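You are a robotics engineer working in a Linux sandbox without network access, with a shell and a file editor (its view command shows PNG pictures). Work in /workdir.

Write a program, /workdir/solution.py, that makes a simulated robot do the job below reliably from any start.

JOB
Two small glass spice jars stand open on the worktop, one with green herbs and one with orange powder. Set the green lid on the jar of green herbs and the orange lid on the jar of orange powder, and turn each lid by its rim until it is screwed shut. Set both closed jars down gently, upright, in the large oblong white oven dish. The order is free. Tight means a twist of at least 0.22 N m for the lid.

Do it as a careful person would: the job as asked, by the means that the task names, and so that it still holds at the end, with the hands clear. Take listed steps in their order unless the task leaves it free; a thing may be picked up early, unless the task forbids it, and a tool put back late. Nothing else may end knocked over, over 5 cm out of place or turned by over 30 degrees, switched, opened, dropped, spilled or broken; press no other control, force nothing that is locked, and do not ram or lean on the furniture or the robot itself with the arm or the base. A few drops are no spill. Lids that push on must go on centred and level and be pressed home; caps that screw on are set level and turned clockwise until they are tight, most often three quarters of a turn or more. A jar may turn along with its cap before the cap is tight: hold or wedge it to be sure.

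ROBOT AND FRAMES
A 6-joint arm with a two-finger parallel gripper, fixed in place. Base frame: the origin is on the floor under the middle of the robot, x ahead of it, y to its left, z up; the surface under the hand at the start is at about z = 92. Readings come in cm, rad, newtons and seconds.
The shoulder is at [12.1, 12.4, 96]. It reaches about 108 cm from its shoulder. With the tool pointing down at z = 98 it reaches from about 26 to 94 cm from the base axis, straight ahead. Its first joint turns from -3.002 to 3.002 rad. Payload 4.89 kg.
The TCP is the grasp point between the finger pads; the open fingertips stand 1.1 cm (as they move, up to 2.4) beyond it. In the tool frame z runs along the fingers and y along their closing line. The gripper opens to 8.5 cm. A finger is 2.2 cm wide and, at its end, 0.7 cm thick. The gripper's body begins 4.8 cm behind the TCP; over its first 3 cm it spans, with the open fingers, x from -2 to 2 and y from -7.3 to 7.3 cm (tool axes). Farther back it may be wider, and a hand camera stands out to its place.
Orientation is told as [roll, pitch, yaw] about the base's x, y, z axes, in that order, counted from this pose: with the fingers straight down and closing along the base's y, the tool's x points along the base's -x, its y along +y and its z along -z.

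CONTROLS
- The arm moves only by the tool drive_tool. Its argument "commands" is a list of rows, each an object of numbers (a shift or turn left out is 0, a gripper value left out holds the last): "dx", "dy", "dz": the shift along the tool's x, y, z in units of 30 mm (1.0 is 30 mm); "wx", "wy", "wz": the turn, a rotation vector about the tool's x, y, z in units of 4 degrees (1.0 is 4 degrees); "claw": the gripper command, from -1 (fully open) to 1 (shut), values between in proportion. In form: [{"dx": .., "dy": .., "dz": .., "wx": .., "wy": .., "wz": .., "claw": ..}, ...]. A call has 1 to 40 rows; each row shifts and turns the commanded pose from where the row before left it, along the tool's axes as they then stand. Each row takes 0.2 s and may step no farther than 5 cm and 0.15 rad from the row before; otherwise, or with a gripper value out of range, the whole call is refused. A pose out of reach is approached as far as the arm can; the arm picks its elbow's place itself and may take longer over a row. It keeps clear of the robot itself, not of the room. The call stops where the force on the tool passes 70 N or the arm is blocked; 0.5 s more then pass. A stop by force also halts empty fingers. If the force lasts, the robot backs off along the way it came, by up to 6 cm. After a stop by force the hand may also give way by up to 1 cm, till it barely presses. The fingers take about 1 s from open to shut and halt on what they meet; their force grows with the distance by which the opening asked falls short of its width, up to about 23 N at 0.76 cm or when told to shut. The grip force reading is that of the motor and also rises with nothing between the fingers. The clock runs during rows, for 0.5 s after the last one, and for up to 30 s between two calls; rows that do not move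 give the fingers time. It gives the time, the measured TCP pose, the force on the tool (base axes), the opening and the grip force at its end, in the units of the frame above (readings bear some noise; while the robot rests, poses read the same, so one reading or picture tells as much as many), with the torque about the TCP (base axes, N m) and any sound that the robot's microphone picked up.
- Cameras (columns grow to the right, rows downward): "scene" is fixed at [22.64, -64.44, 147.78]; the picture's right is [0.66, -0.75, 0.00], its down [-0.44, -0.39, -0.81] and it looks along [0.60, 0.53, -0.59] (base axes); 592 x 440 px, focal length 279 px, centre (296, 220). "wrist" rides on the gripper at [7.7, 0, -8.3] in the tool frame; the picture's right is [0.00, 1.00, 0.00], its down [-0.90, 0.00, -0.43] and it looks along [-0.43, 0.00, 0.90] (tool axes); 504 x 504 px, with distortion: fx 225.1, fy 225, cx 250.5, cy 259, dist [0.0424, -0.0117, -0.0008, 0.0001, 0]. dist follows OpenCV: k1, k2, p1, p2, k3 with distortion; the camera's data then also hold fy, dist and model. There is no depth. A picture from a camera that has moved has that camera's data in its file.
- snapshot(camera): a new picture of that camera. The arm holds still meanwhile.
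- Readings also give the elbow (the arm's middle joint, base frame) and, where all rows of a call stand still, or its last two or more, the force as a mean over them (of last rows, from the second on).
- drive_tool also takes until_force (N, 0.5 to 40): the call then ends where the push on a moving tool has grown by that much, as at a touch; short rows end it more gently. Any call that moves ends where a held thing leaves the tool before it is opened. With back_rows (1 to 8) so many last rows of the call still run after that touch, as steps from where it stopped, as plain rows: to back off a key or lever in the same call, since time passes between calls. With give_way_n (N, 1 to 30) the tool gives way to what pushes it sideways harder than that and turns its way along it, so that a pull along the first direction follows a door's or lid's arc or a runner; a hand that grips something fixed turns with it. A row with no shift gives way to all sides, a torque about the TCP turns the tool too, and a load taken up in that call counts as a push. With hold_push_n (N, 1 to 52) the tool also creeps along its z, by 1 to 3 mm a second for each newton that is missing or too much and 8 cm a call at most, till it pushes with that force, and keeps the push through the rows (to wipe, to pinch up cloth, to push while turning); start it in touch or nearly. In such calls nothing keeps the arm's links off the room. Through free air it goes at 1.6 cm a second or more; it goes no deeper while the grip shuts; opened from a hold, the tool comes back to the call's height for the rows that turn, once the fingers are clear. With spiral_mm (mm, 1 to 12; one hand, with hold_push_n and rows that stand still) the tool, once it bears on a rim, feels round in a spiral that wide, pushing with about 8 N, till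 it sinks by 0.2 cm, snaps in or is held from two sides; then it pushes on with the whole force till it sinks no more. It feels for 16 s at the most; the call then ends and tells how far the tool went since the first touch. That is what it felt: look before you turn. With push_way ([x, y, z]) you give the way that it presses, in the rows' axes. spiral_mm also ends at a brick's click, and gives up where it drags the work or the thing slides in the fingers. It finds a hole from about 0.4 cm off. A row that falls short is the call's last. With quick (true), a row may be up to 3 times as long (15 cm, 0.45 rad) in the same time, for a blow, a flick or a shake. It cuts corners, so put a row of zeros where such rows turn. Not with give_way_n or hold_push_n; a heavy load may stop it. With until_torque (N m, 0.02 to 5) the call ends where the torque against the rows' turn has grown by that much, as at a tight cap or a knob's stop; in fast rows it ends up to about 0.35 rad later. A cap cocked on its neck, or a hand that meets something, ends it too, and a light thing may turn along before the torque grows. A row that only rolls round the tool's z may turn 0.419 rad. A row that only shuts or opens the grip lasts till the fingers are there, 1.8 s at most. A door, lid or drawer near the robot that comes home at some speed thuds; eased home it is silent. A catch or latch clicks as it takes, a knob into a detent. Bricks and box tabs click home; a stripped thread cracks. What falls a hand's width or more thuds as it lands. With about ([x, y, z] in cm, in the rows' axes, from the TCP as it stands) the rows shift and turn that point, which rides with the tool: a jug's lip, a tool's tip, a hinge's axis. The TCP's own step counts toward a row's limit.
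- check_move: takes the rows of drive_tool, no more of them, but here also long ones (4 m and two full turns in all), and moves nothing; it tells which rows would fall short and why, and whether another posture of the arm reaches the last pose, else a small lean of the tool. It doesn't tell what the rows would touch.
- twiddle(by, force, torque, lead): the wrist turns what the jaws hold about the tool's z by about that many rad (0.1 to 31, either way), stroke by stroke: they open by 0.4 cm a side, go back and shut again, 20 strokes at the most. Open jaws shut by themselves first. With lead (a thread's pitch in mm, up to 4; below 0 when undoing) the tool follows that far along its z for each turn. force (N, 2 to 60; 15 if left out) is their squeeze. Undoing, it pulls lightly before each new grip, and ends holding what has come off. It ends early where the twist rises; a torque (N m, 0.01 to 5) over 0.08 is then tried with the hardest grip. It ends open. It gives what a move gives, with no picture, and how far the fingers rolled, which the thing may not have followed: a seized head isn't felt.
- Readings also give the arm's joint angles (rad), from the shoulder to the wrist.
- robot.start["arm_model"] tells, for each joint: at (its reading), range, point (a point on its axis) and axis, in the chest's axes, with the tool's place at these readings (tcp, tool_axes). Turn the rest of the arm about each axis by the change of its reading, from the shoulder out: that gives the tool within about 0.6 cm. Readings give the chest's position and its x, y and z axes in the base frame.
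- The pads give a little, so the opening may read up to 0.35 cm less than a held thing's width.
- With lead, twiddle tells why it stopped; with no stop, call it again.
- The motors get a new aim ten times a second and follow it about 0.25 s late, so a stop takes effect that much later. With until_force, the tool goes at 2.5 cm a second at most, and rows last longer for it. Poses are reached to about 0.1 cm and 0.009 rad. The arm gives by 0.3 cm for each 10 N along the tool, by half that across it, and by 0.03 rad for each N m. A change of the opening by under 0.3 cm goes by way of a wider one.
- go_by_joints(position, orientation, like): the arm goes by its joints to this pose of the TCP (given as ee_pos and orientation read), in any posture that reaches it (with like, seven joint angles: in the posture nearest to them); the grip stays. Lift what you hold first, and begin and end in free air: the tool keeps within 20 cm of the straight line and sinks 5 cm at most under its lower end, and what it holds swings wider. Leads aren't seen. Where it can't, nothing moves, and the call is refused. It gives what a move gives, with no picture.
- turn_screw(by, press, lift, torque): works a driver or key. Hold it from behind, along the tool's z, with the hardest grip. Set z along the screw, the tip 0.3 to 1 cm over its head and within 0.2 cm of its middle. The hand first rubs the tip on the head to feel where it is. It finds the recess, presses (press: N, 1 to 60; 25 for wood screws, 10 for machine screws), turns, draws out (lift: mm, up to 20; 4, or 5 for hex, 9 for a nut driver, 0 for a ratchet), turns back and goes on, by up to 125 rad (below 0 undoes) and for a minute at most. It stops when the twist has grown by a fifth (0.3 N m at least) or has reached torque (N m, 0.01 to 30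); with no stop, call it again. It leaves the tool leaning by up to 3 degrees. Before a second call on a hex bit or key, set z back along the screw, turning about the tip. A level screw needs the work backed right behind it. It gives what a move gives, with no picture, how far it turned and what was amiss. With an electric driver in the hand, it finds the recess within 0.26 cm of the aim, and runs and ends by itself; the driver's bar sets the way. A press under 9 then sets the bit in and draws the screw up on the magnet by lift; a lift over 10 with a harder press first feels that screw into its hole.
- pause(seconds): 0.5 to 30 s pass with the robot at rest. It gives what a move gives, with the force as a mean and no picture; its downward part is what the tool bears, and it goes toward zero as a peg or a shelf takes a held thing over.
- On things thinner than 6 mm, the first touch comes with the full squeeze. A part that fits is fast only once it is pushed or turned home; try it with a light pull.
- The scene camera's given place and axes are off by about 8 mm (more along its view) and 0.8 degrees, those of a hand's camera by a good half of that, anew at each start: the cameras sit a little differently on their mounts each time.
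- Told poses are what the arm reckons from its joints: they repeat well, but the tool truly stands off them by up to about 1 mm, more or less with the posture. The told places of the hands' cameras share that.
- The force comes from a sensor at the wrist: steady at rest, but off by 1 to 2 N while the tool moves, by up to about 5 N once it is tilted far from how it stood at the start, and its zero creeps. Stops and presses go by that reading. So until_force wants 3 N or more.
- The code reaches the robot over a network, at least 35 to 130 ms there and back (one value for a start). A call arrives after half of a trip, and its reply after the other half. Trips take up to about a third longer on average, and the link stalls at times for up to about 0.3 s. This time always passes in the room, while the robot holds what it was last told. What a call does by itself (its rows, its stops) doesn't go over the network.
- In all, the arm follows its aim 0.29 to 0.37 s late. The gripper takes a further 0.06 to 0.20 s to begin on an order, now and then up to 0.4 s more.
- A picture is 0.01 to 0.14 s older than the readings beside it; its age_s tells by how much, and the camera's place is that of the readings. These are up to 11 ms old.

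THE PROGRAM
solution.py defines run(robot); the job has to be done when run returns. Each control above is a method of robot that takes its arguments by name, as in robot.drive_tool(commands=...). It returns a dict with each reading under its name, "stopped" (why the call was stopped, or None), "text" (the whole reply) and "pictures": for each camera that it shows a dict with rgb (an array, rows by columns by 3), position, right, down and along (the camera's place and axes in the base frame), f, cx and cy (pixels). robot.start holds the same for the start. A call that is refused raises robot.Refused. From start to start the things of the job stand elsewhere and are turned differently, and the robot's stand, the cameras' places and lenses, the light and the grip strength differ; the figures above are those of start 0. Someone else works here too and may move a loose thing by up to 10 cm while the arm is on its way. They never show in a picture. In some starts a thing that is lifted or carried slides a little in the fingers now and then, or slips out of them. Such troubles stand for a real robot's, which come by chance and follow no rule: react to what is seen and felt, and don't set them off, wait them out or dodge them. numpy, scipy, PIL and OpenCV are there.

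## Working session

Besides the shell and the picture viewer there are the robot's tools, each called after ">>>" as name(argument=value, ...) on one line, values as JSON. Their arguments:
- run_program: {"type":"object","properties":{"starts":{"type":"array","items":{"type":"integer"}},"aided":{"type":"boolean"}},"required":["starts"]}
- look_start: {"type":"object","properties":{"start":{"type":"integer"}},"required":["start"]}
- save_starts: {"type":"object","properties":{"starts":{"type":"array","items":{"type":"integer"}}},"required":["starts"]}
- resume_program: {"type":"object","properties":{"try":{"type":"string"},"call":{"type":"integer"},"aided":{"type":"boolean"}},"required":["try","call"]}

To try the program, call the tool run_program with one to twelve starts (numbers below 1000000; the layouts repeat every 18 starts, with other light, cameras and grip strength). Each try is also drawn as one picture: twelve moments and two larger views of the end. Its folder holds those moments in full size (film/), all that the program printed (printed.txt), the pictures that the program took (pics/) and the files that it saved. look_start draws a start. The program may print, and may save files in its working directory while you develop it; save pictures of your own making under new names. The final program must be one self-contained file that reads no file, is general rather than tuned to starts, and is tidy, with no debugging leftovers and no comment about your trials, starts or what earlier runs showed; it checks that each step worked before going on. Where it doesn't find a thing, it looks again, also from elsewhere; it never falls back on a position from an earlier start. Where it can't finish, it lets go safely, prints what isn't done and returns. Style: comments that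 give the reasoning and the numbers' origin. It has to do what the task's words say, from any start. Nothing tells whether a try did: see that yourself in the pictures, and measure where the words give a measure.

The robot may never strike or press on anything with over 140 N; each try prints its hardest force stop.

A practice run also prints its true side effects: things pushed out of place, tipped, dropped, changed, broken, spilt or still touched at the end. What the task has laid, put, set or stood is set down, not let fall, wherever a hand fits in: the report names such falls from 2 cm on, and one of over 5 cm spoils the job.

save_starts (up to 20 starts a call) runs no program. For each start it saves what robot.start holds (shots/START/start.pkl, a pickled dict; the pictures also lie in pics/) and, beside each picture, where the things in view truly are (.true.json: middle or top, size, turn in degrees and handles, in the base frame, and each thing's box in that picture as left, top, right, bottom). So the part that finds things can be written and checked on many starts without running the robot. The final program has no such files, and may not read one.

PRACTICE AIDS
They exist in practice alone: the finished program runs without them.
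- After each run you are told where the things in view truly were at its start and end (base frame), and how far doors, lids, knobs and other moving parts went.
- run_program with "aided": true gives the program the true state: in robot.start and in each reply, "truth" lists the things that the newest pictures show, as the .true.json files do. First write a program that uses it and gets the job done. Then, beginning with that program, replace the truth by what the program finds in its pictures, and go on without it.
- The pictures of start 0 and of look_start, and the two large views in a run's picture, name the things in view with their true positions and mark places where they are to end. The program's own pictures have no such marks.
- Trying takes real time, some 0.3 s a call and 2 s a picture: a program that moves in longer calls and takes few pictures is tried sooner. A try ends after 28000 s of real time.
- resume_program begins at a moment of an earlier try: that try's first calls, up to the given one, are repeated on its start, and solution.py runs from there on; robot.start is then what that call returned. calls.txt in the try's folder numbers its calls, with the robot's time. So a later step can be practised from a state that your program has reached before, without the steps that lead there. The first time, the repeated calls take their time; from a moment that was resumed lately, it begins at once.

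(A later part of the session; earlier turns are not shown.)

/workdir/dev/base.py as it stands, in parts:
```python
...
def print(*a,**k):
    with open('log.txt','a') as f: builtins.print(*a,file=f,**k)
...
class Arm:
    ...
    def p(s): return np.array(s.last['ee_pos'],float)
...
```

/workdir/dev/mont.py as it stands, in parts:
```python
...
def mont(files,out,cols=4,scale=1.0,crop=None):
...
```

```bash
cd /workdir; ls; ls dev runs; cat dev/base.py; cat dev/lg.py; cat dev/mont.py; cat dev/t1.py
```

```text
dev
pics
runs
shots
solution.py
start0
dev:
base.py
lg.py
m_scene_0.png
m_scene_1.png
m_scene_2.png
m_wrist_0.png
m_wrist_1.png
m_wrist_2.png
mont.py
o.png
t1.py

runs:
002_start1
003_start1
004_start1
005_start0
005_start2
005_start3
005_start4
005_start5
005_start6
005_start7
005_start8
006_start0
006_start14
006_start4
006_start5
006_start7
006_start9
007_start0
008_start0
009_start0
010_start0
import numpy as np, cv2, pickle, time, builtins
def print(*a,**k):
    with open('log.txt','a') as f: builtins.print(*a,file=f,**k)
from scipy.spatial.transform import Rotation as Rot
R0=np.diag([-1.,1,-1])
def Rof(o): return Rot.from_euler('xyz',o).as_matrix()@R0
def down(yaw): return Rof([0,0,yaw])
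class Arm:
    def __init__(s,robot): s.r=robot; s.last=robot.start; s.n=0; s.known=[]
    @property
    def p(s): return np.array(s.last['ee_pos'],float)
    @property
    def R(s): return Rof(s.last['orientation'])
    def show(s,tag):
        l=s.last
        ls=l['text'].split('\n'); ex=[x[:110] for x in ls if x.split(':')[0] not in ('time','ee_pos','orientation','ft_force','moment','opening','finger_force','joint angles','elbow','chest position','chest axes','mean force',"joints allow a turn about the tool's z of")]
        print(tag,l['time'],l['ee_pos'],l['orientation'],'F',l['ft_force'],'Mz',l['moment'][2],'op',l['opening'],l['finger_force'],'j6',l['joint angles'][-1],ex or '',end=' ')
        out=[(t['name'][0],*t['centre'],t['yaw'],t['tilt']) for t in l.get('truth',[]) if t['name'] in ('lid','spice jar') and np.hypot(*(np.array(t['centre'][:2])-s.p[:2]))<3]
        print(out)
        cur={}
        for t in l.get('truth',[]):
            if t['name'] not in ('lid','spice jar','oven dish'): continue
            c=np.array(t['centre'])
            if s.known and np.hypot(*(c[:2]-s.p[:2]))>3 and min(np.linalg.norm(c-k) for k in s.known)>0.5: print('   !!MOVED',t['name'],t['centre'],t['yaw'],t['tilt'])
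        s.known=s.known+[np.array(t['centre']) for t in l.get('truth',[])]
    def rows(s,p,R,step=3.0,turn=0.12,claw=None):
        p0,Ra=s.p,s.R
        rv=Rot.from_matrix(Ra.T@R).as_rotvec()
        n=int(max(1,np.ceil(np.linalg.norm(p-p0)/step),np.ceil(np.linalg.norm(rv)/turn)))
        out=[]
        for i in range(n):
            Ri=Ra@Rot.from_rotvec(rv*i/n).as_matrix()
            d=Ri.T@(p-p0)/n/3; w=np.degrees(rv/n)/4
            r=dict(dx=d[0],dy=d[1],dz=d[2],wx=w[0],wy=w[1],wz=w[2])
            if claw is not None: r['claw']=claw
            out.append({k:float(v) for k,v in r.items()})
        return out
    def go(s,p,R=None,step=3.0,turn=0.12,claw=None,tag='go',**kw):
        R=s.R if R is None else R
        rows=s.rows(np.array(p,float),R,step,turn,claw)
        return s.drive(rows,tag,**kw)
    def drive(s,rows,tag='drive',**kw):
        t=time.time()
        s.last=s.r.drive_tool(commands=rows,**kw); s.show(tag); return s.last
    def snap(s,cam,name=None):
        r=s.r.snapshot(camera=cam)
        s.n+=1
        d=dict(r); d['pose']=(s.p,s.R); s.last=dict(s.last); s.last['truth']=r.get('truth',[]); s.known+=[np.array(t['centre']) for t in r.get('truth',[])]
        pickle.dump(d,open(f'snap_{name or s.n}.pkl','wb'))
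        return r['pictures'][cam]
def tr(a,near=None):
    out=[]
    for t in a.last.get('truth',[]):
        if np.hypot(*(np.array(t['centre'][:2])-a.p[:2]))<6:
            out.append((t['name'][:3],t['centre'],t['yaw'],t['tilt']))
    print('     ',out,'rel',(out[1][2]-out[0][2])%360 if len(out)>1 else '')
def extra(a):
    ls=a.last['text'].split('\n')
    k=[i for i,l in enumerate(ls) if l.startswith('chest axes')][0]
    print('      >>',ls[k+1:], [l for l in ls[:k] if l.split(':')[0] not in ('time','ee_pos','orientation','ft_force','moment','opening','finger_force','joint angles','elbow','chest position',"joints allow a turn about the tool's z of")])
import sys,re,ast
# compact view of the exploratory log
for line in sys.stdin:
    m=re.match(r"(\w+) ([\d.]+) (\[.*?\]) (\[.*?\]) F (\[.*?\]) Mz (\S+) op (\S+) (\S+) j6 (\S+) (.*?) ?(\[(\(.*\))?\])$",line.strip())
    if not m: print(line.strip()[:150]); continue
    p=ast.literal_eval(m[3]); o=ast.literal_eval(m[4]); F=ast.literal_eval(m[5]); T=ast.literal_eval(m[11])
    s={t[0]:t for t in T}
    rel=(s['l'][4]-s['s'][4])%360 if len(s)==2 else ''
    print(m[1],*p,'tilt',o[0],o[1],'F',*F,'Mz',m[6],'g',m[8],'j6',m[9],m[10][2:50],'| rel',rel,*(s['l'][1:4]+s['l'][5:] if 'l' in s else ()),'jar',*(s['s'][1:3]+s['s'][4:] if 's' in s else ()))
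import sys, cv2, numpy as np
def mont(files,out,cols=4,scale=1.0,crop=None):
    ims=[]
    for f in files:
        im=cv2.imread(f) if isinstance(f,str) else f
        if crop: im=im[crop[1]:crop[3],crop[0]:crop[2]]
        im=cv2.resize(im,None,fx=scale,fy=scale,interpolation=cv2.INTER_CUBIC if scale>1 else cv2.INTER_AREA)
        if isinstance(f,str): cv2.putText(im,f.split('/')[-1][:-4],(3,14),0,0.45,(0,255,255),1)
        ims.append(im)
    h=max(i.shape[0] for i in ims); w=max(i.shape[1] for i in ims)
    rows=(len(ims)+cols-1)//cols
    M=np.zeros((rows*h,cols*w,3),np.uint8)
    for k,i in enumerate(ims):
        M[k//cols*h:k//cols*h+i.shape[0],k%cols*w:k%cols*w+i.shape[1]]=i
    cv2.imwrite(out,M)
if __name__=='__main__':
    mont(sys.argv[4:],sys.argv[1],int(sys.argv[2]),float(sys.argv[3]))
import cv2,sys,pickle,numpy as np
sys.path.insert(0,'dev')
from mont import mont
def proj(p,X):
    d=X-np.array(p['position']); x=d@p['right']/(d@p['along']); y=d@p['down']/(d@p['along'])
    k=p.get('dist',np.zeros(5)); r2=x*x+y*y; s=1+k[0]*r2+k[1]*r2*r2
    xd=x*s+2*k[2]*x*y+k[3]*(r2+2*x*x); yd=y*s+k[2]*(r2+2*y*y)+2*k[3]*x*y
    return np.stack([xd*p['f']+p['cx'],yd*p.get('fy',p['f'])+p['cy']],-1)
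def circ(c,r): 
    t=np.linspace(0,2*np.pi,60); return np.stack([c[0]+r*np.cos(t),c[1]+r*np.sin(t),c[2]+0*t],-1)
out=[]
for n,cs in ((2,[([61.7,-10.9,102],1.75),([61.7,-10.9,92],2.15)]),(3,[([61.7,-10.9,102],1.75),([61.7,-10.9,92],2.15)]),(6,[([72.1,2.9,93.8],1.95),([72.1,2.9,92],1.95)]),(8,[([72.1,2.9,93.8],1.95),([72.1,2.9,92],1.95)]),(9,[([72.07,2.93,107.91-.78],1.95),([72.07,2.93,107.91-2.58],1.95)]),(13,[([61.65,-10.9,102.7],1.95),([61.65,-10.9,100.9],1.95)])):
    d=pickle.load(open(f'runs/002_start1/snap_{n}.pkl','rb')); p=d['pictures']['wrist']; print(list(d),d['text'][:300],d['pose'][0],[ (t['name'],t['centre']) for t in d['truth'] if t['name']=='lid'])
    im=cv2.resize(p['rgb'][205:365,170:330,::-1],None,fx=3,fy=3,interpolation=cv2.INTER_CUBIC)
    for c,r in cs:
        uv=(proj(p,circ(c,r))-[170,205]+.5)*3-.5
        cv2.polylines(im,[np.round(uv*16).astype(np.int32)],True,(255,0,0),1,cv2.LINE_AA,4)
    out.append(im)
mont(out,'dev/o.png',3,1)
```

```bash
cd /workdir; cat solution.py | sed -n 60,200p; ls runs/006_start0 shots/0 shots/0/pics; cat shots/0/pics/000_scene.true.json | head -120
```

```text
    print('      >>',ls[k+1:], [l for l in ls[:k] if l.split(':')[0] not in ('time','ee_pos','orientation','ft_force','moment','opening','finger_force','joint angles','elbow','chest position',"joints allow a turn about the tool's z of")])
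def claw(w): return 1-2*w/8.5
def run(robot):
    a=Arm(robot); a.show('start')
    D=np.array([64.3,-43.6,0]); yaw=np.radians(147); u=np.array([np.cos(yaw),np.sin(yaw),0]); v=np.array([-u[1],u[0],0]); Z=np.array([0,0,1.])
    def rep():
        q=a.p-D; F=np.array(a.last['ft_force']); print('      uv',np.round([q@u,q@v],2),'Fuv',np.round([F@u,F@v],1),'Mt',np.round(a.R.T@a.last['moment'],2),[(t['centre'],t['yaw']) for t in a.last['truth'] if t['name']=='oven dish'])
    t=np.radians(30); ax=np.sin(t)*v-np.cos(t)*Z      # tool z
    y=u if u@a.R[:,1]>0 else -u
    y=-u
    R=np.stack([np.cross(y,ax),y,ax],1)@Rot.from_rotvec([0,0,-0.2]).as_matrix()
    foot=D+v*(9.85-2.15*np.cos(t))+Z*(92.6+2.15*np.sin(t)); L=10.88
    a.go(a.p+[0,0,3],tag='go')
    a.go(foot-ax*(L+1.5)+Z*0.3,R,tag='go'); rep()
    a.go(a.p+v*2.5,R,step=0.15,until_force=3,tag='probe'); rep()
    a.go(a.p-Z*2.5,R,step=0.15,until_force=3,tag='probe'); rep()
    a.drive([{}]*5,'push',hold_push_n=26); rep()
    for k in range(6):
        a.drive([{'wz':0.8}]*3,'tight',hold_push_n=26); rep()
    a.snap('wrist')
runs/006_start0:
calls.txt
film
film.png
log.txt
pics
printed.txt
snap_closed.pkl
snap_grip.pkl
snap_gtop.pkl
snap_hover.pkl
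snap_lid108.pkl
snap_lid98.pkl
snap_oobl.pkl
snap_otop.pkl
snap_s0.pkl
snap_s1.pkl
snap_s2.pkl
snap_s3.pkl
snap_s4.pkl
snap_seated.pkl
snap_tight.pkl
solution.py

shots/0:
pics
start.pkl

shots/0/pics:
000_scene.json
000_scene.png
000_scene.true.json
000_wrist.json
000_wrist.png
000_wrist.true.json
{"time_s": 0.0, "things": [{"name": "spice jar", "centre": [81.4, -14.1, 97.0], "size": [4.3, 4.3, 10.0], "yaw": -74.0, "tilt": 0, "foot_top_z": [92.0, 102.0], "box": [289, 190, 303, 221]}, {"name": "spice jar", "centre": [75.0, -2.4, 97.0], "size": [4.3, 4.3, 10.0], "yaw": -159.0, "tilt": 0, "foot_top_z": [92.0, 102.0], "box": [249, 186, 264, 217]}, {"name": "oven dish", "centre": [64.3, -43.6, 95.0], "size": [35.0, 22.0, 6.0], "yaw": 147.0, "tilt": 0, "foot_top_z": [92.0, 98.0], "handles": [[78.3, -52.8, 97.6], [50.4, -34.4, 97.6]], "box": [267, 240, 424, 343]}]}
```

```bash
cd /workdir; cat > dev/pk2m.py <<'EOF'
import sys,pickle,cv2
sys.path.insert(0,'dev')
from mont import mont
ims=[]
for f in sys.argv[3:]:
    d=pickle.load(open(f,'rb')); p=list(d['pictures'].values())[0]
    im=p['rgb'][:,:,::-1].copy(); cv2.putText(im,f.split('runs/')[-1][:-4],(3,14),0,0.45,(0,255,255),1); ims.append(im)
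mont(ims,'dev/o.png',int(sys.argv[1]),float(sys.argv[2]))
EOF
python3 dev/pk2m.py 3 1 runs/006_start0/snap_{s0,s1,s2,s3,s4,gtop}.pkl
```

```text
(no output)
```

View /workdir/dev/o.png

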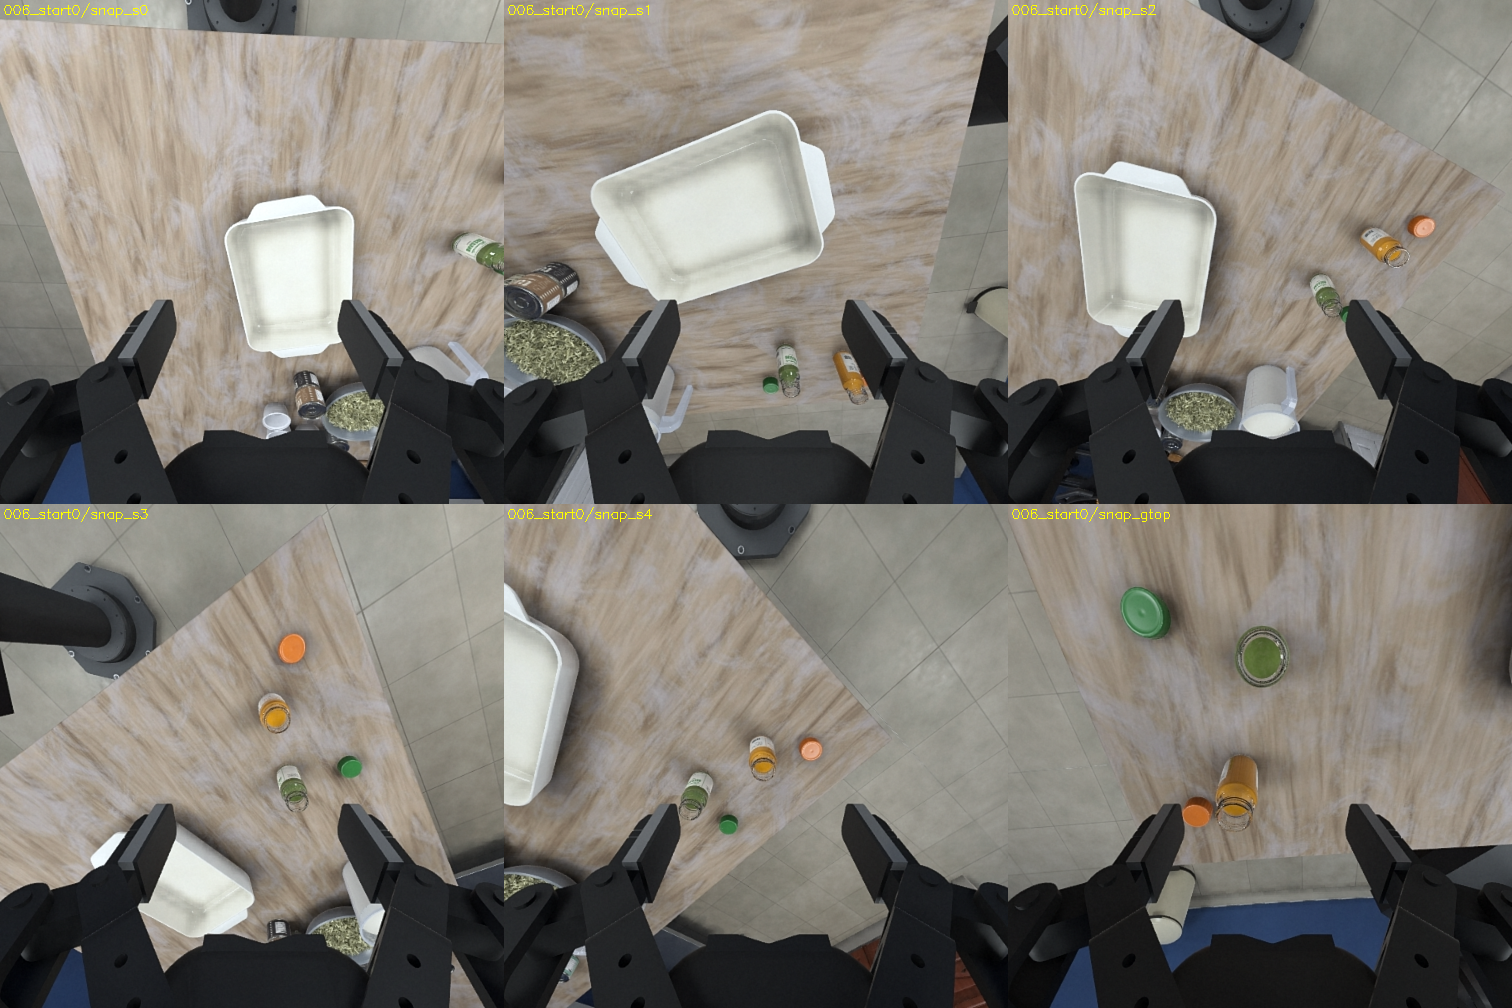

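```bash
cd /workdir; python3 dev/pk2m.py 3 1 runs/006_start0/snap_{otop,oobl,lid108,lid98,grip,hover,seated,tight,closed}.pkl
```

```text
(no output)
```

View /workdir/dev/o.png

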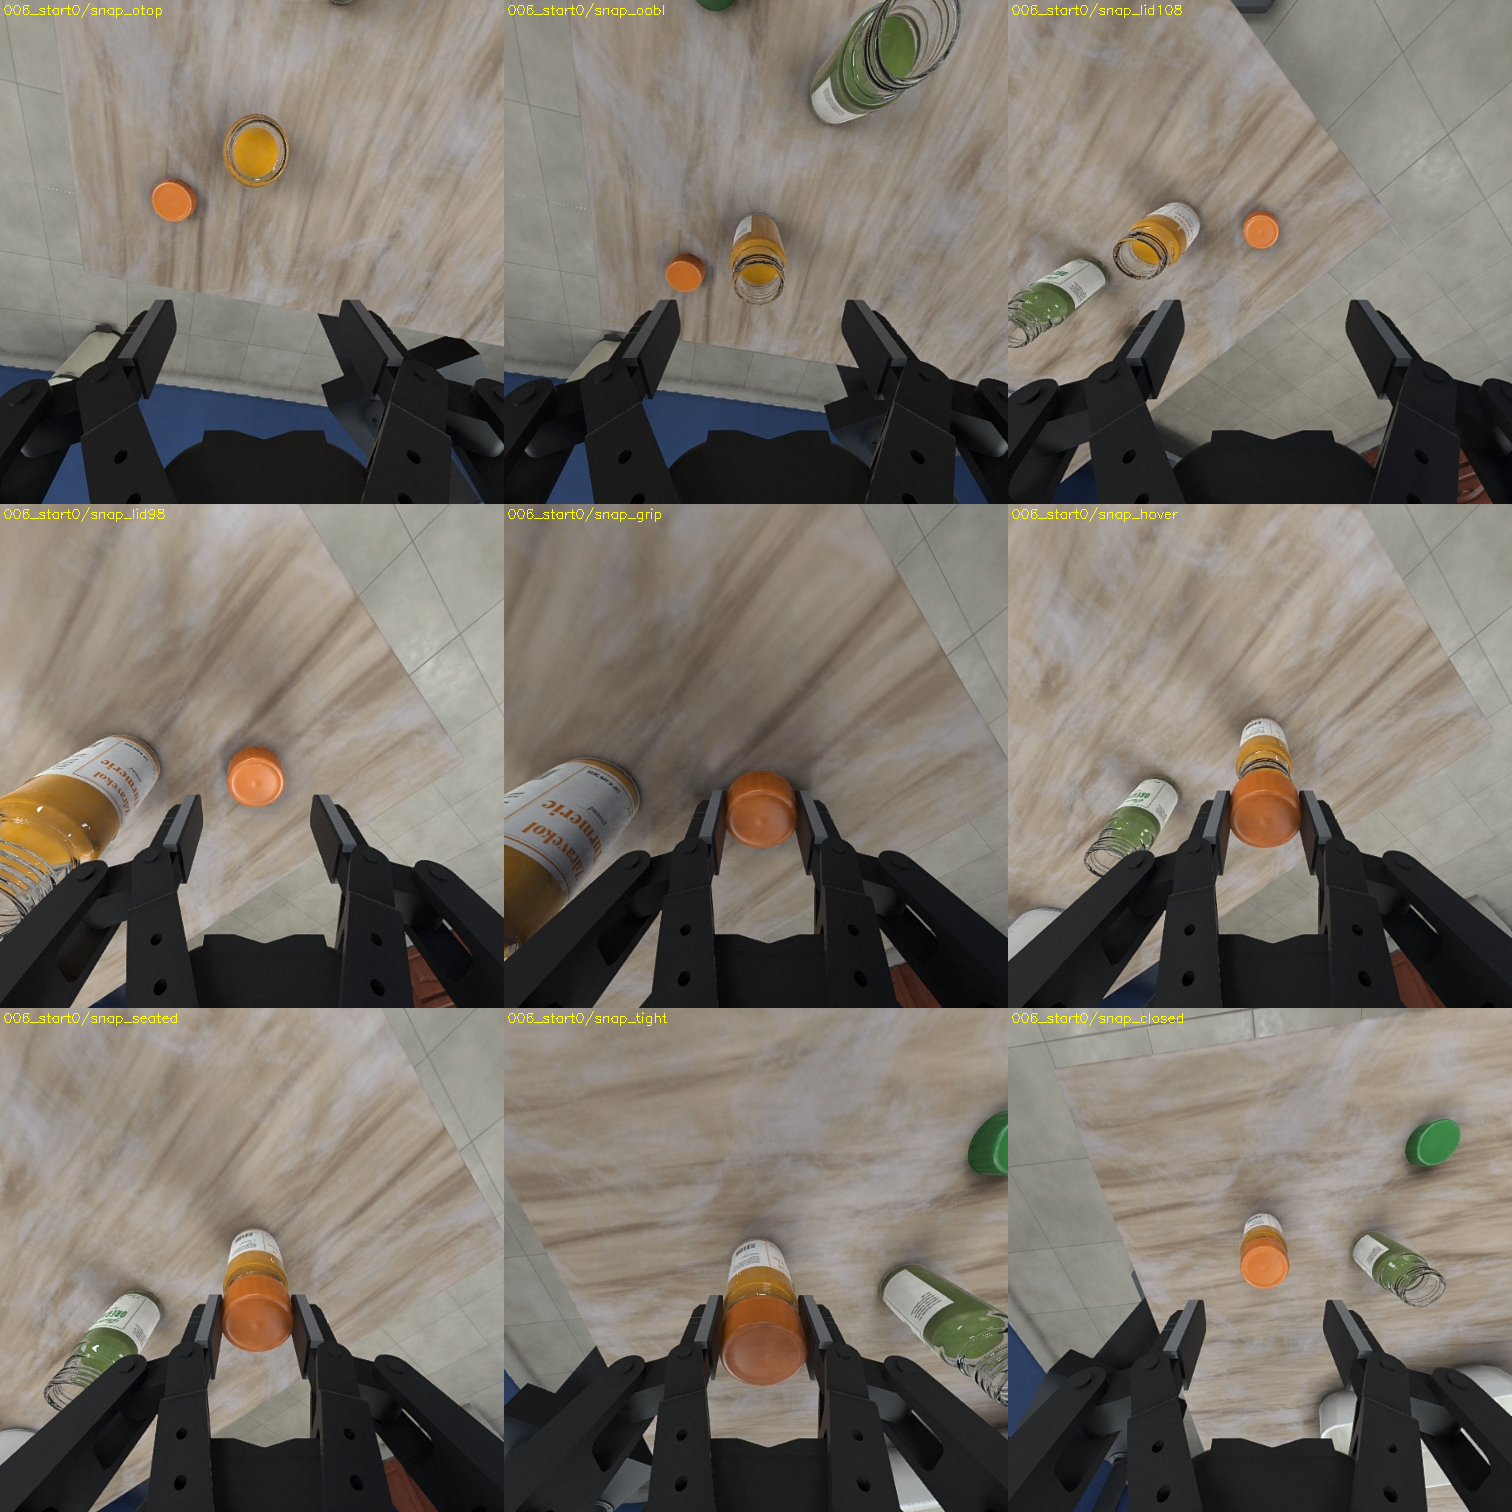

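```bash
cd /workdir; cat > dev/v0.py <<'EOF'
import numpy as np, cv2, pickle, sys, time, itertools
from scipy.optimize import least_squares
from scipy.spatial.transform import Rotation
sys.path.insert(0,'dev')
from mont import mont
TABLE=92.0
class View:
    def __init__(s,pic,mount):
        s.rgb=np.ascontiguousarray(pic['rgb']); s.mount=mount
        s.tp=np.array(pic['position'],float); s.tR=np.array([pic['right'],pic['down'],pic['along']],float).T
        s.K=np.array([[pic['f'],0,pic['cx']],[0,pic['fy'],pic['cy']],[0,0,1.]]); s.dist=np.array(pic['dist'],float)
    def pose(s,m=None):
        m=s.mount if m is None else m
        return s.tp+s.tR@m[:3], s.tR@Rotation.from_rotvec(m[3:]).as_matrix()
    def project(s,X):
        p,R=s.pose(); c=(X-p)@R; z=np.maximum(c[...,2],1e-3)
        x,y=c[...,0]/z,c[...,1]/z; r2=np.minimum(x*x+y*y,3.0); k=s.dist; g=1+k[0]*r2+k[1]*r2*r2
        u=x*g+2*k[2]*x*y+k[3]*(r2+2*x*x); v=y*g+k[2]*(r2+2*y*y)+2*k[3]*x*y
        return np.stack([u*s.K[0,0]+s.K[0,2],v*s.K[1,1]+s.K[1,2]],-1)
    def sample(s,img,X,border=0):
        uv=np.clip(s.project(X),-1e3,1e4).astype(np.float32)
        return cv2.remap(img,uv,None,cv2.INTER_LINEAR,borderValue=border)
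def grid(x0,x1,y0,y1,c,z):
    x,y=np.meshgrid(np.arange(x0,x1,c),np.arange(y0,y1,c),indexing='ij'); return np.stack([x,y,np.full_like(x,z)],-1)
def load(run,name,mount):
    d=pickle.load(open(f'runs/{run}/snap_{name}.pkl','rb')); v=View(d['pictures']['wrist'],mount); v.truth=d['truth']; v.tool=d['pose']; return v
CELL=0.2
def grain(v,G):
    g=np.log(cv2.cvtColor(v.rgb,cv2.COLOR_RGB2GRAY).astype(np.float32)+10)
    o=v.sample(g,G); 
    return cv2.GaussianBlur(o,(0,0),0.8)-cv2.GaussianBlur(o,(0,0),4)
def ncc(a,b,w):
    f=lambda x: cv2.blur(x,(w,w))
    return f(a*b)/np.sqrt(np.maximum(f(a*a)*f(b*b),0)+1e-9)
def calibrate(views,mount,verbose=False):
    G=grid(10,110,-85,35,CELL,TABLE)
    for it in range(2):
        ims=[np.clip(128+grain(v,G)*600,0,255).astype(np.uint8) for v in views]
        obs=[]
        for i,j in itertools.combinations(range(len(views)),2):
            a=np.mgrid[10:G.shape[1]-10:10,10:G.shape[0]-10:10].reshape(2,-1).T.astype(np.float32)
            b,st,err=cv2.calcOpticalFlowPyrLK(ims[i],ims[j],a,None,winSize=(21,21),maxLevel=1-it,minEigThreshold=1e-3)
            ok=(st[:,0]==1)&(np.linalg.norm(b-a,axis=1)<(10 if it==0 else 2.5))
            keep=[]
            for k in np.nonzero(ok)[0]:
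                pa=cv2.getRectSubPix(ims[i],(21,21),tuple(map(float,a[k]))); pb=cv2.getRectSubPix(ims[j],(21,21),tuple(map(float,b[k])))
                if pa.std()<35 and cv2.matchTemplate(pa,pb,cv2.TM_CCOEFF_NORMED)[0,0]>0.7: keep.append(k)
            for_view=[]
            for v,q in ((views[i],a[keep]),(views[j],b[keep])):
                X=G[0,0]+np.c_[q[:,1],q[:,0],0*q[:,0]]*CELL
                p,R=v.pose(); for_view.append((v,(X-p)@R))
            obs.append(for_view)
            if verbose: print(i,j,ok.sum(),len(keep),end='; ')
        def hit(v,rays,m):
            p,R=v.pose(m); d=rays@R.T; return p[:2]+d[:,:2]*((TABLE-p[2])/d[:,2:])
        def res(m):
            return np.concatenate([(hit(*a,m)-hit(*b,m)).ravel() for a,b in obs])
        sol=least_squares(res,mount.copy(),loss='cauchy',f_scale=0.1,x_scale=[1,1,1,.02,.02,.02])
        mount[:]=sol.x; r=res(sol.x)
        if verbose: print('\n',np.round(mount[:3],3),np.round(np.degrees(mount[3:]),3),len(r),np.median(abs(r)))
    return G
if __name__=='__main__':
  for st in (0,4,5,7,9,14):
    mount=np.zeros(6); run=f'006_start{st}'
    V=[load(run,f's{i}',mount) for i in range(5)]
    t=time.time(); G=calibrate(V,mount,True); print(time.time()-t)
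    pickle.dump(mount,open(f'dev/mount{st}.pkl','wb'))
    m2=np.zeros(6); V2=[load(run,n,m2) for n in ('gtop','otop','oobl','lid108','hover','closed')]
    calibrate(V2,m2,False); print('  close:',np.round(m2[:3],3),np.round(np.degrees(m2[3:]),3))
EOF
python3 dev/v0.py
```

```text
0 1 792 471; 0 2 792 504; 0 3 778 312; 0 4 538 326; 1 2 800 366; 1 3 791 304; 1 4 657 224; 2 3 890 461; 2 4 769 435; 3 4 960 561; 
 [-0.301  0.199 -0.043] [0.202 0.105 0.006] 7928 0.030365489409358126
0 1 599 480; 0 2 643 531; 0 3 507 360; 0 4 322 254; 1 2 558 417; 1 3 495 329; 1 4 363 237; 2 3 667 499; 2 4 580 450; 3 4 695 527; 
 [-0.308  0.191 -0.043] [0.193 0.111 0.007] 8168 0.028835224954070426
1.8727431297302246
  close: [-0.351  0.13  -0.074] [ 0.066  0.157 -0.011]
0 1 675 356; 0 2 723 394; 0 3 689 178; 0 4 497 229; 1 2 852 342; 1 3 782 250; 1 4 641 236; 2 3 840 325; 2 4 693 345; 3 4 877 479; 
 [ 0.053 -0.147 -0.734] [0.086 0.037 0.332] 6268 0.051246082639906376
0 1 486 364; 0 2 547 415; 0 3 342 205; 0 4 213 142; 1 2 568 383; 1 3 457 287; 1 4 364 220; 2 3 510 356; 2 4 464 331; 3 4 582 439; 
 [ 0.054 -0.147 -0.739] [0.087 0.036 0.334] 6284 0.043190817617711375
1.6968894004821777
  close: [ 0.226 -0.297 -0.73 ] [-0.142 -0.243  0.304]
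0 1 737 483; 0 2 810 543; 0 3 824 314; 0 4 526 296; 1 2 828 435; 1 3 617 171; 1 4 654 259; 2 3 862 399; 2 4 766 413; 3 4 872 506; 
 [ 0.09  -0.413 -0.63 ] [ 0.345  0.327 -0.077] 7638 0.038100085236098646
0 1 633 534; 0 2 633 533; 0 3 464 333; 0 4 255 162; 1 2 616 475; 1 3 554 388; 1 4 373 236; 2 3 636 449; 2 4 506 373; 3 4 581 460; 
 [ 0.091 -0.401 -0.64 ] [ 0.36   0.328 -0.079] 7886 0.0328097636333915
1.9165410995483398
  close: [ 0.157 -0.676 -0.602] [-0.168  0.159 -0.211]
0 1 684 411; 0 2 751 467; 0 3 740 341; 0 4 502 304; 1 2 791 360; 1 3 767 331; 1 4 603 240; 2 3 853 463; 2 4 762 452; 3 4 898 535; 
 [-0.138 -0.172 -0.456] [0.335 0.31  0.349] 7808 0.04312498843647106
0 1 527 421; 0 2 566 483; 0 3 500 382; 0 4 324 267; 1 2 559 389; 1 3 521 373; 1 4 372 250; 2 3 633 491; 2 4 550 453; 3 4 623 516; 
 [-0.142 -0.17  -0.458] [0.337 0.314 0.347] 8050 0.0390248094204253
1.8314454555511475
  close: [ 0.045 -0.401 -0.318] [-0.097 -0.073  0.439]
0 1 773 491; 0 2 745 484; 0 3 727 312; 0 4 492 287; 1 2 866 468; 1 3 812 346; 1 4 625 262; 2 3 828 430; 2 4 733 422; 3 4 783 443; 
 [ 0.191 -0.414 -0.343] [-0.271  0.115 -0.251] 7890 0.06807486553680153
0 1 552 477; 0 2 601 503; 0 3 478 362; 0 4 283 223; 1 2 607 493; 1 3 518 379; 1 4 378 270; 2 3 583 454; 2 4 505 418; 3 4 537 428; 
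 [ 0.209 -0.406 -0.344] [-0.259  0.097 -0.247] 8014 0.06100615831073242
1.8103249073028564
  close: [ 0.21  -0.371 -0.256] [-0.18   0.034 -0.247]
0 1 845 400; 0 2 860 409; 0 3 864 256; 0 4 631 307; 1 2 952 369; 1 3 887 295; 1 4 760 213; 2 3 920 407; 2 4 825 429; 3 4 972 498; 
 [0.018 0.331 0.337] [-0.006 -0.108  0.001] 7166 0.03616375931413174
0 1 551 388; 0 2 601 410; 0 3 451 287; 0 4 307 228; 1 2 583 370; 1 3 493 299; 1 4 348 201; 2 3 597 430; 2 4 550 407; 3 4 620 462; 
 [0.02  0.326 0.336] [-0.014 -0.111 -0.005] 6964 0.030423579469450956
1.701185941696167
  close: [-0.075  0.376  0.338] [ 0.115  0.013 -0.002]
```

```bash
cd /workdir; cat > dev/v1.py <<'EOF'
from v0 import *
def matches(views,G,it):
    ims=[np.clip(128+grain(v,G)*600,0,255).astype(np.uint8) for v in views]
    obs=[]
    for i,j in itertools.combinations(range(len(views)),2):
        a=np.mgrid[10:G.shape[1]-10:10,10:G.shape[0]-10:10].reshape(2,-1).T.astype(np.float32)
        b,st,err=cv2.calcOpticalFlowPyrLK(ims[i],ims[j],a,None,winSize=(21,21),maxLevel=1-it,minEigThreshold=1e-3)
        ok=(st[:,0]==1)&(np.linalg.norm(b-a,axis=1)<(10 if it==0 else 2.5))
        keep=[]
        for k in np.nonzero(ok)[0]:
            pa=cv2.getRectSubPix(ims[i],(21,21),tuple(map(float,a[k]))); pb=cv2.getRectSubPix(ims[j],(21,21),tuple(map(float,b[k])))
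            if pa.std()<35 and cv2.matchTemplate(pa,pb,cv2.TM_CCOEFF_NORMED)[0,0]>0.75: keep.append(k)
        if len(keep)<5: continue
        fv=[]
        for v,q in ((views[i],a[keep]),(views[j],b[keep])):
            X=G[0,0]+np.c_[q[:,1],q[:,0],0*q[:,0]]*CELL
            fv.append((v,v.project(X)))
        obs.append(fv)
    return obs
def hit(v,uv,m):
    K=v.K.copy(); d=v.dist.copy()
    K[0,0]*=1+m[6]; K[1,1]*=1+m[6]+m[11]; K[0,2]+=m[7]*100; K[1,2]+=m[8]*100; d[0]+=m[9]; d[1]+=m[10]
    xy=cv2.undistortPoints(uv[:,None],K,d)[:,0]; rays=np.c_[xy,np.ones(len(xy))]
    p,R=v.pose(m[:6]); d=rays@R.T; return p[:2]+d[:,:2]*((TABLE-p[2])/d[:,2:])
np.set_printoptions(precision=3,suppress=True,linewidth=160)
if __name__=='__main__':
  for st in (0,4,5,7,9,14):
    mount=pickle.load(open(f'dev/mount{st}.pkl','rb')); run=f'006_start{st}'
    G=grid(10,110,-85,35,CELL,TABLE)
    S=[load(run,f's{i}',mount) for i in range(5)]; C=[load(run,n,mount) for n in ('gtop','otop','oobl','lid108','hover','closed')]
    print(st)
    for name,V in (('survey',S),('close',C),('all',S+C)):
        obs=matches(V,G,1)
        for n in (6,9,12):
            def res(x):
                m=np.r_[x,np.zeros(12-n)]
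                return np.concatenate([(hit(*a,m)-hit(*b,m)).ravel() for a,b in obs])
            sol=least_squares(res,np.r_[mount,np.zeros(n-6)],loss='cauchy',f_scale=0.07,x_scale=[1,1,1]+[.02]*(n-3))
            print('  ',name,n,sol.x[:3],np.degrees(sol.x[3:6]),sol.x[6:]*100,round(np.median(abs(res(sol.x))),4))
EOF
cd /workdir; PYTHONPATH=dev python3 dev/v1.py
```

```text
Traceback (most recent call last):
  File "/workdir/dev/v1.py", line 1, in <module>
    from v0 import *
  File "/workdir/dev/v0.py", line 1, in <module>
    import numpy as np, cv2, pickle, sys, time, itertools
ModuleNotFoundError: No module named 'cv2'
```

```bash
cd /workdir; echo $PYTHONPATH; python3 dev/v1.py
```

```text
0
   survey 6 [-0.309  0.184 -0.043] [0.186 0.112 0.007] [] 0.0284
   survey 9 [-0.4    0.122 -0.341] [0.065 0.106 0.005] [ 0.728 -0.504  0.11 ] 0.0235
   survey 12 [-0.388  0.222 -0.267] [0.135 0.09  0.014] [ 0.551 -0.518  0.349 -0.054  0.101 -0.098] 0.023
   close 6 [-0.322  0.151 -0.071] [ 0.111  0.105 -0.045] [] 0.035
   close 9 [-0.38   0.18  -0.064] [0.132 0.064 0.007] [-0.107 -0.7    0.149] 0.0329
   close 12 [-0.366  0.15   0.069] [ 0.281  0.059 -0.01 ] [-0.411 -0.608 -0.7   -0.481  0.174  0.068] 0.0323
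   all 6 [-0.332  0.159 -0.042] [ 0.144  0.135 -0.003] [] 0.0352
   all 9 [-0.37   0.161 -0.007] [0.174 0.095 0.008] [-0.09  -0.439 -0.101] 0.0318
   all 12 [-0.376  0.172 -0.001] [0.214 0.091 0.012] [-0.012 -0.494 -0.213 -0.22   0.1   -0.042] 0.0312
4
   survey 6 [ 0.05  -0.15  -0.737] [0.083 0.04  0.336] [] 0.0426
   survey 9 [ 0.002 -0.187 -1.149] [-0.124  0.029  0.337] [ 0.973 -0.282  0.616] 0.0394
   survey 12 [ 0.036  0.128 -1.02 ] [0.007 0.005 0.358] [ 0.699 -0.247  1.688 -0.1    0.11  -0.351] 0.0379
   close 6 [ 0.156 -0.248 -0.758] [-0.05  -0.1    0.342] [] 0.0346
   close 9 [ 0.195 -0.232 -1.022] [-0.328 -0.109  0.311] [1.009 0.308 1.264] 0.0359
   close 12 [ 0.258 -0.141 -0.605] [ 0.148 -0.107  0.232] [-0.346  0.802  0.113 -0.768  0.401 -0.15 ] 0.0353
   all 6 [ 0.11  -0.228 -0.751] [-0.01  -0.011  0.36 ] [] 0.049
   all 9 [ 0.112 -0.233 -0.709] [ 0.034 -0.015  0.357] [-0.124 -0.007 -0.219] 0.049
   all 12 [ 0.12  -0.237 -0.693] [ 0.081 -0.052  0.354] [ 0.092 -0.102 -0.467 -0.811  0.397  0.029] 0.0502
5
   survey 6 [ 0.091 -0.399 -0.641] [ 0.362  0.328 -0.078] [] 0.0324
   survey 9 [ 0.031 -0.388 -0.797] [ 0.266  0.319 -0.066] [ 0.382 -0.336  0.408] 0.0303
   survey 12 [ 0.049 -0.204 -0.531] [ 0.452  0.302 -0.049] [-0.11  -0.338  0.622 -0.263  0.12  -0.25 ] 0.0287
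   close 6 [ 0.065 -0.467 -0.61 ] [ 0.249  0.337 -0.126] [] 0.0355
   close 9 [ 0.022 -0.457 -0.741] [ 0.127  0.296 -0.103] [ 0.518 -0.544  0.554] 0.0357
   close 12 [ 0.04  -0.55  -0.494] [ 0.398  0.273 -0.093] [-0.207 -0.497 -1.342 -0.854  0.349  0.292] 0.0334
   all 6 [ 0.056 -0.454 -0.585] [ 0.29   0.351 -0.099] [] 0.0421
   all 9 [ 0.023 -0.431 -0.485] [ 0.336  0.306 -0.076] [-0.279 -0.4   -0.015] 0.0413
   all 12 [ 0.025 -0.442 -0.471] [ 0.403  0.29  -0.069] [ 0.024 -0.449 -0.407 -0.941  0.414 -0.016] 0.0435
7
   survey 6 [-0.15  -0.174 -0.456] [0.332 0.322 0.35 ] [] 0.0387
   survey 9 [-0.136 -0.198 -0.055] [0.568 0.307 0.352] [-0.912 -0.011 -1.078] 0.0349
   survey 12 [-0.155 -0.098  0.071] [0.64  0.29  0.365] [-1.014 -0.197 -0.855 -0.521  0.276 -0.114] 0.035
   close 6 [-0.093 -0.235 -0.401] [0.239 0.203 0.447] [] 0.0641
   close 9 [-0.065 -0.223 -1.128] [-0.49   0.134  0.405] [ 2.838 -0.029  3.048] 0.0572
   close 12 [-0.067 -0.23  -0.788] [-0.032  0.141  0.407] [ 2.085 -0.043  1.028 -1.31   0.435 -0.014] 0.0577
   all 6 [-0.149 -0.216 -0.422] [0.284 0.313 0.348] [] 0.0515
   all 9 [-0.147 -0.22  -0.297] [0.389 0.309 0.35 ] [-0.348 -0.009 -0.454] 0.0499
   all 12 [-0.148 -0.231 -0.278] [0.428 0.287 0.348] [-0.123 -0.117 -0.71  -0.68   0.234  0.014] 0.0485
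9
   survey 6 [ 0.208 -0.403 -0.344] [-0.258  0.097 -0.249] [] 0.0608
   survey 9 [ 0.073 -0.296 -0.993] [-0.706  0.126 -0.216] [ 1.514 -0.592  2.299] 0.0538
   survey 12 [ 0.107  0.056 -0.625] [-0.42   0.08  -0.178] [ 0.745 -0.65   2.956 -0.168  0.087 -0.461] 0.0516
   close 6 [ 0.202 -0.452 -0.248] [-0.36   0.042 -0.204] [] 0.0568
   close 9 [ 0.139 -0.381 -0.436] [-0.564  0.008 -0.183] [ 0.626 -0.719  1.445] 0.0553
   close 12 [ 0.187 -0.317 -0.089] [-0.135 -0.027 -0.264] [-0.383 -0.516  0.277 -1.117  0.515 -0.025] 0.0549
   all 6 [ 0.173 -0.437 -0.293] [-0.316  0.123 -0.255] [] 0.0637
   all 9 [ 0.138 -0.39  -0.166] [-0.259  0.076 -0.228] [-0.384 -0.425  0.109] 0.0596
   all 12 [ 0.123 -0.396 -0.105] [-0.183  0.052 -0.225] [-0.302 -0.617 -0.256 -0.628  0.266 -0.   ] 0.0596
14
   survey 6 [0.015 0.312 0.335] [-0.032 -0.105 -0.003] [] 0.0301
   survey 9 [-0.011  0.295  0.317] [-0.03  -0.111 -0.004] [ 0.056 -0.176 -0.115] 0.0294
   survey 12 [-0.027  0.047  0.499] [ 0.06  -0.111 -0.026] [-0.234 -0.25  -1.813 -0.391  0.229  0.277] 0.0295
   close 6 [-0.007  0.266  0.357] [-0.107 -0.108 -0.076] [] 0.0457
   close 9 [-0.043  0.308 -0.095] [-0.569 -0.186 -0.067] [ 1.701 -0.691  2.236] 0.0437
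   close 12 [0.009 0.3   0.211] [-0.161 -0.251 -0.097] [ 0.899 -0.54   0.453 -1.254  0.551  0.091] 0.0526
   all 6 [-0.021  0.277  0.356] [-0.084 -0.078 -0.025] [] 0.041
   all 9 [-0.049  0.28   0.426] [-0.033 -0.104 -0.012] [-0.195 -0.318 -0.187] 0.0396
   all 12 [-0.05   0.268  0.414] [-0.017 -0.118 -0.019] [ 0.149 -0.397 -0.354 -0.856  0.418  0.043] 0.0411
```

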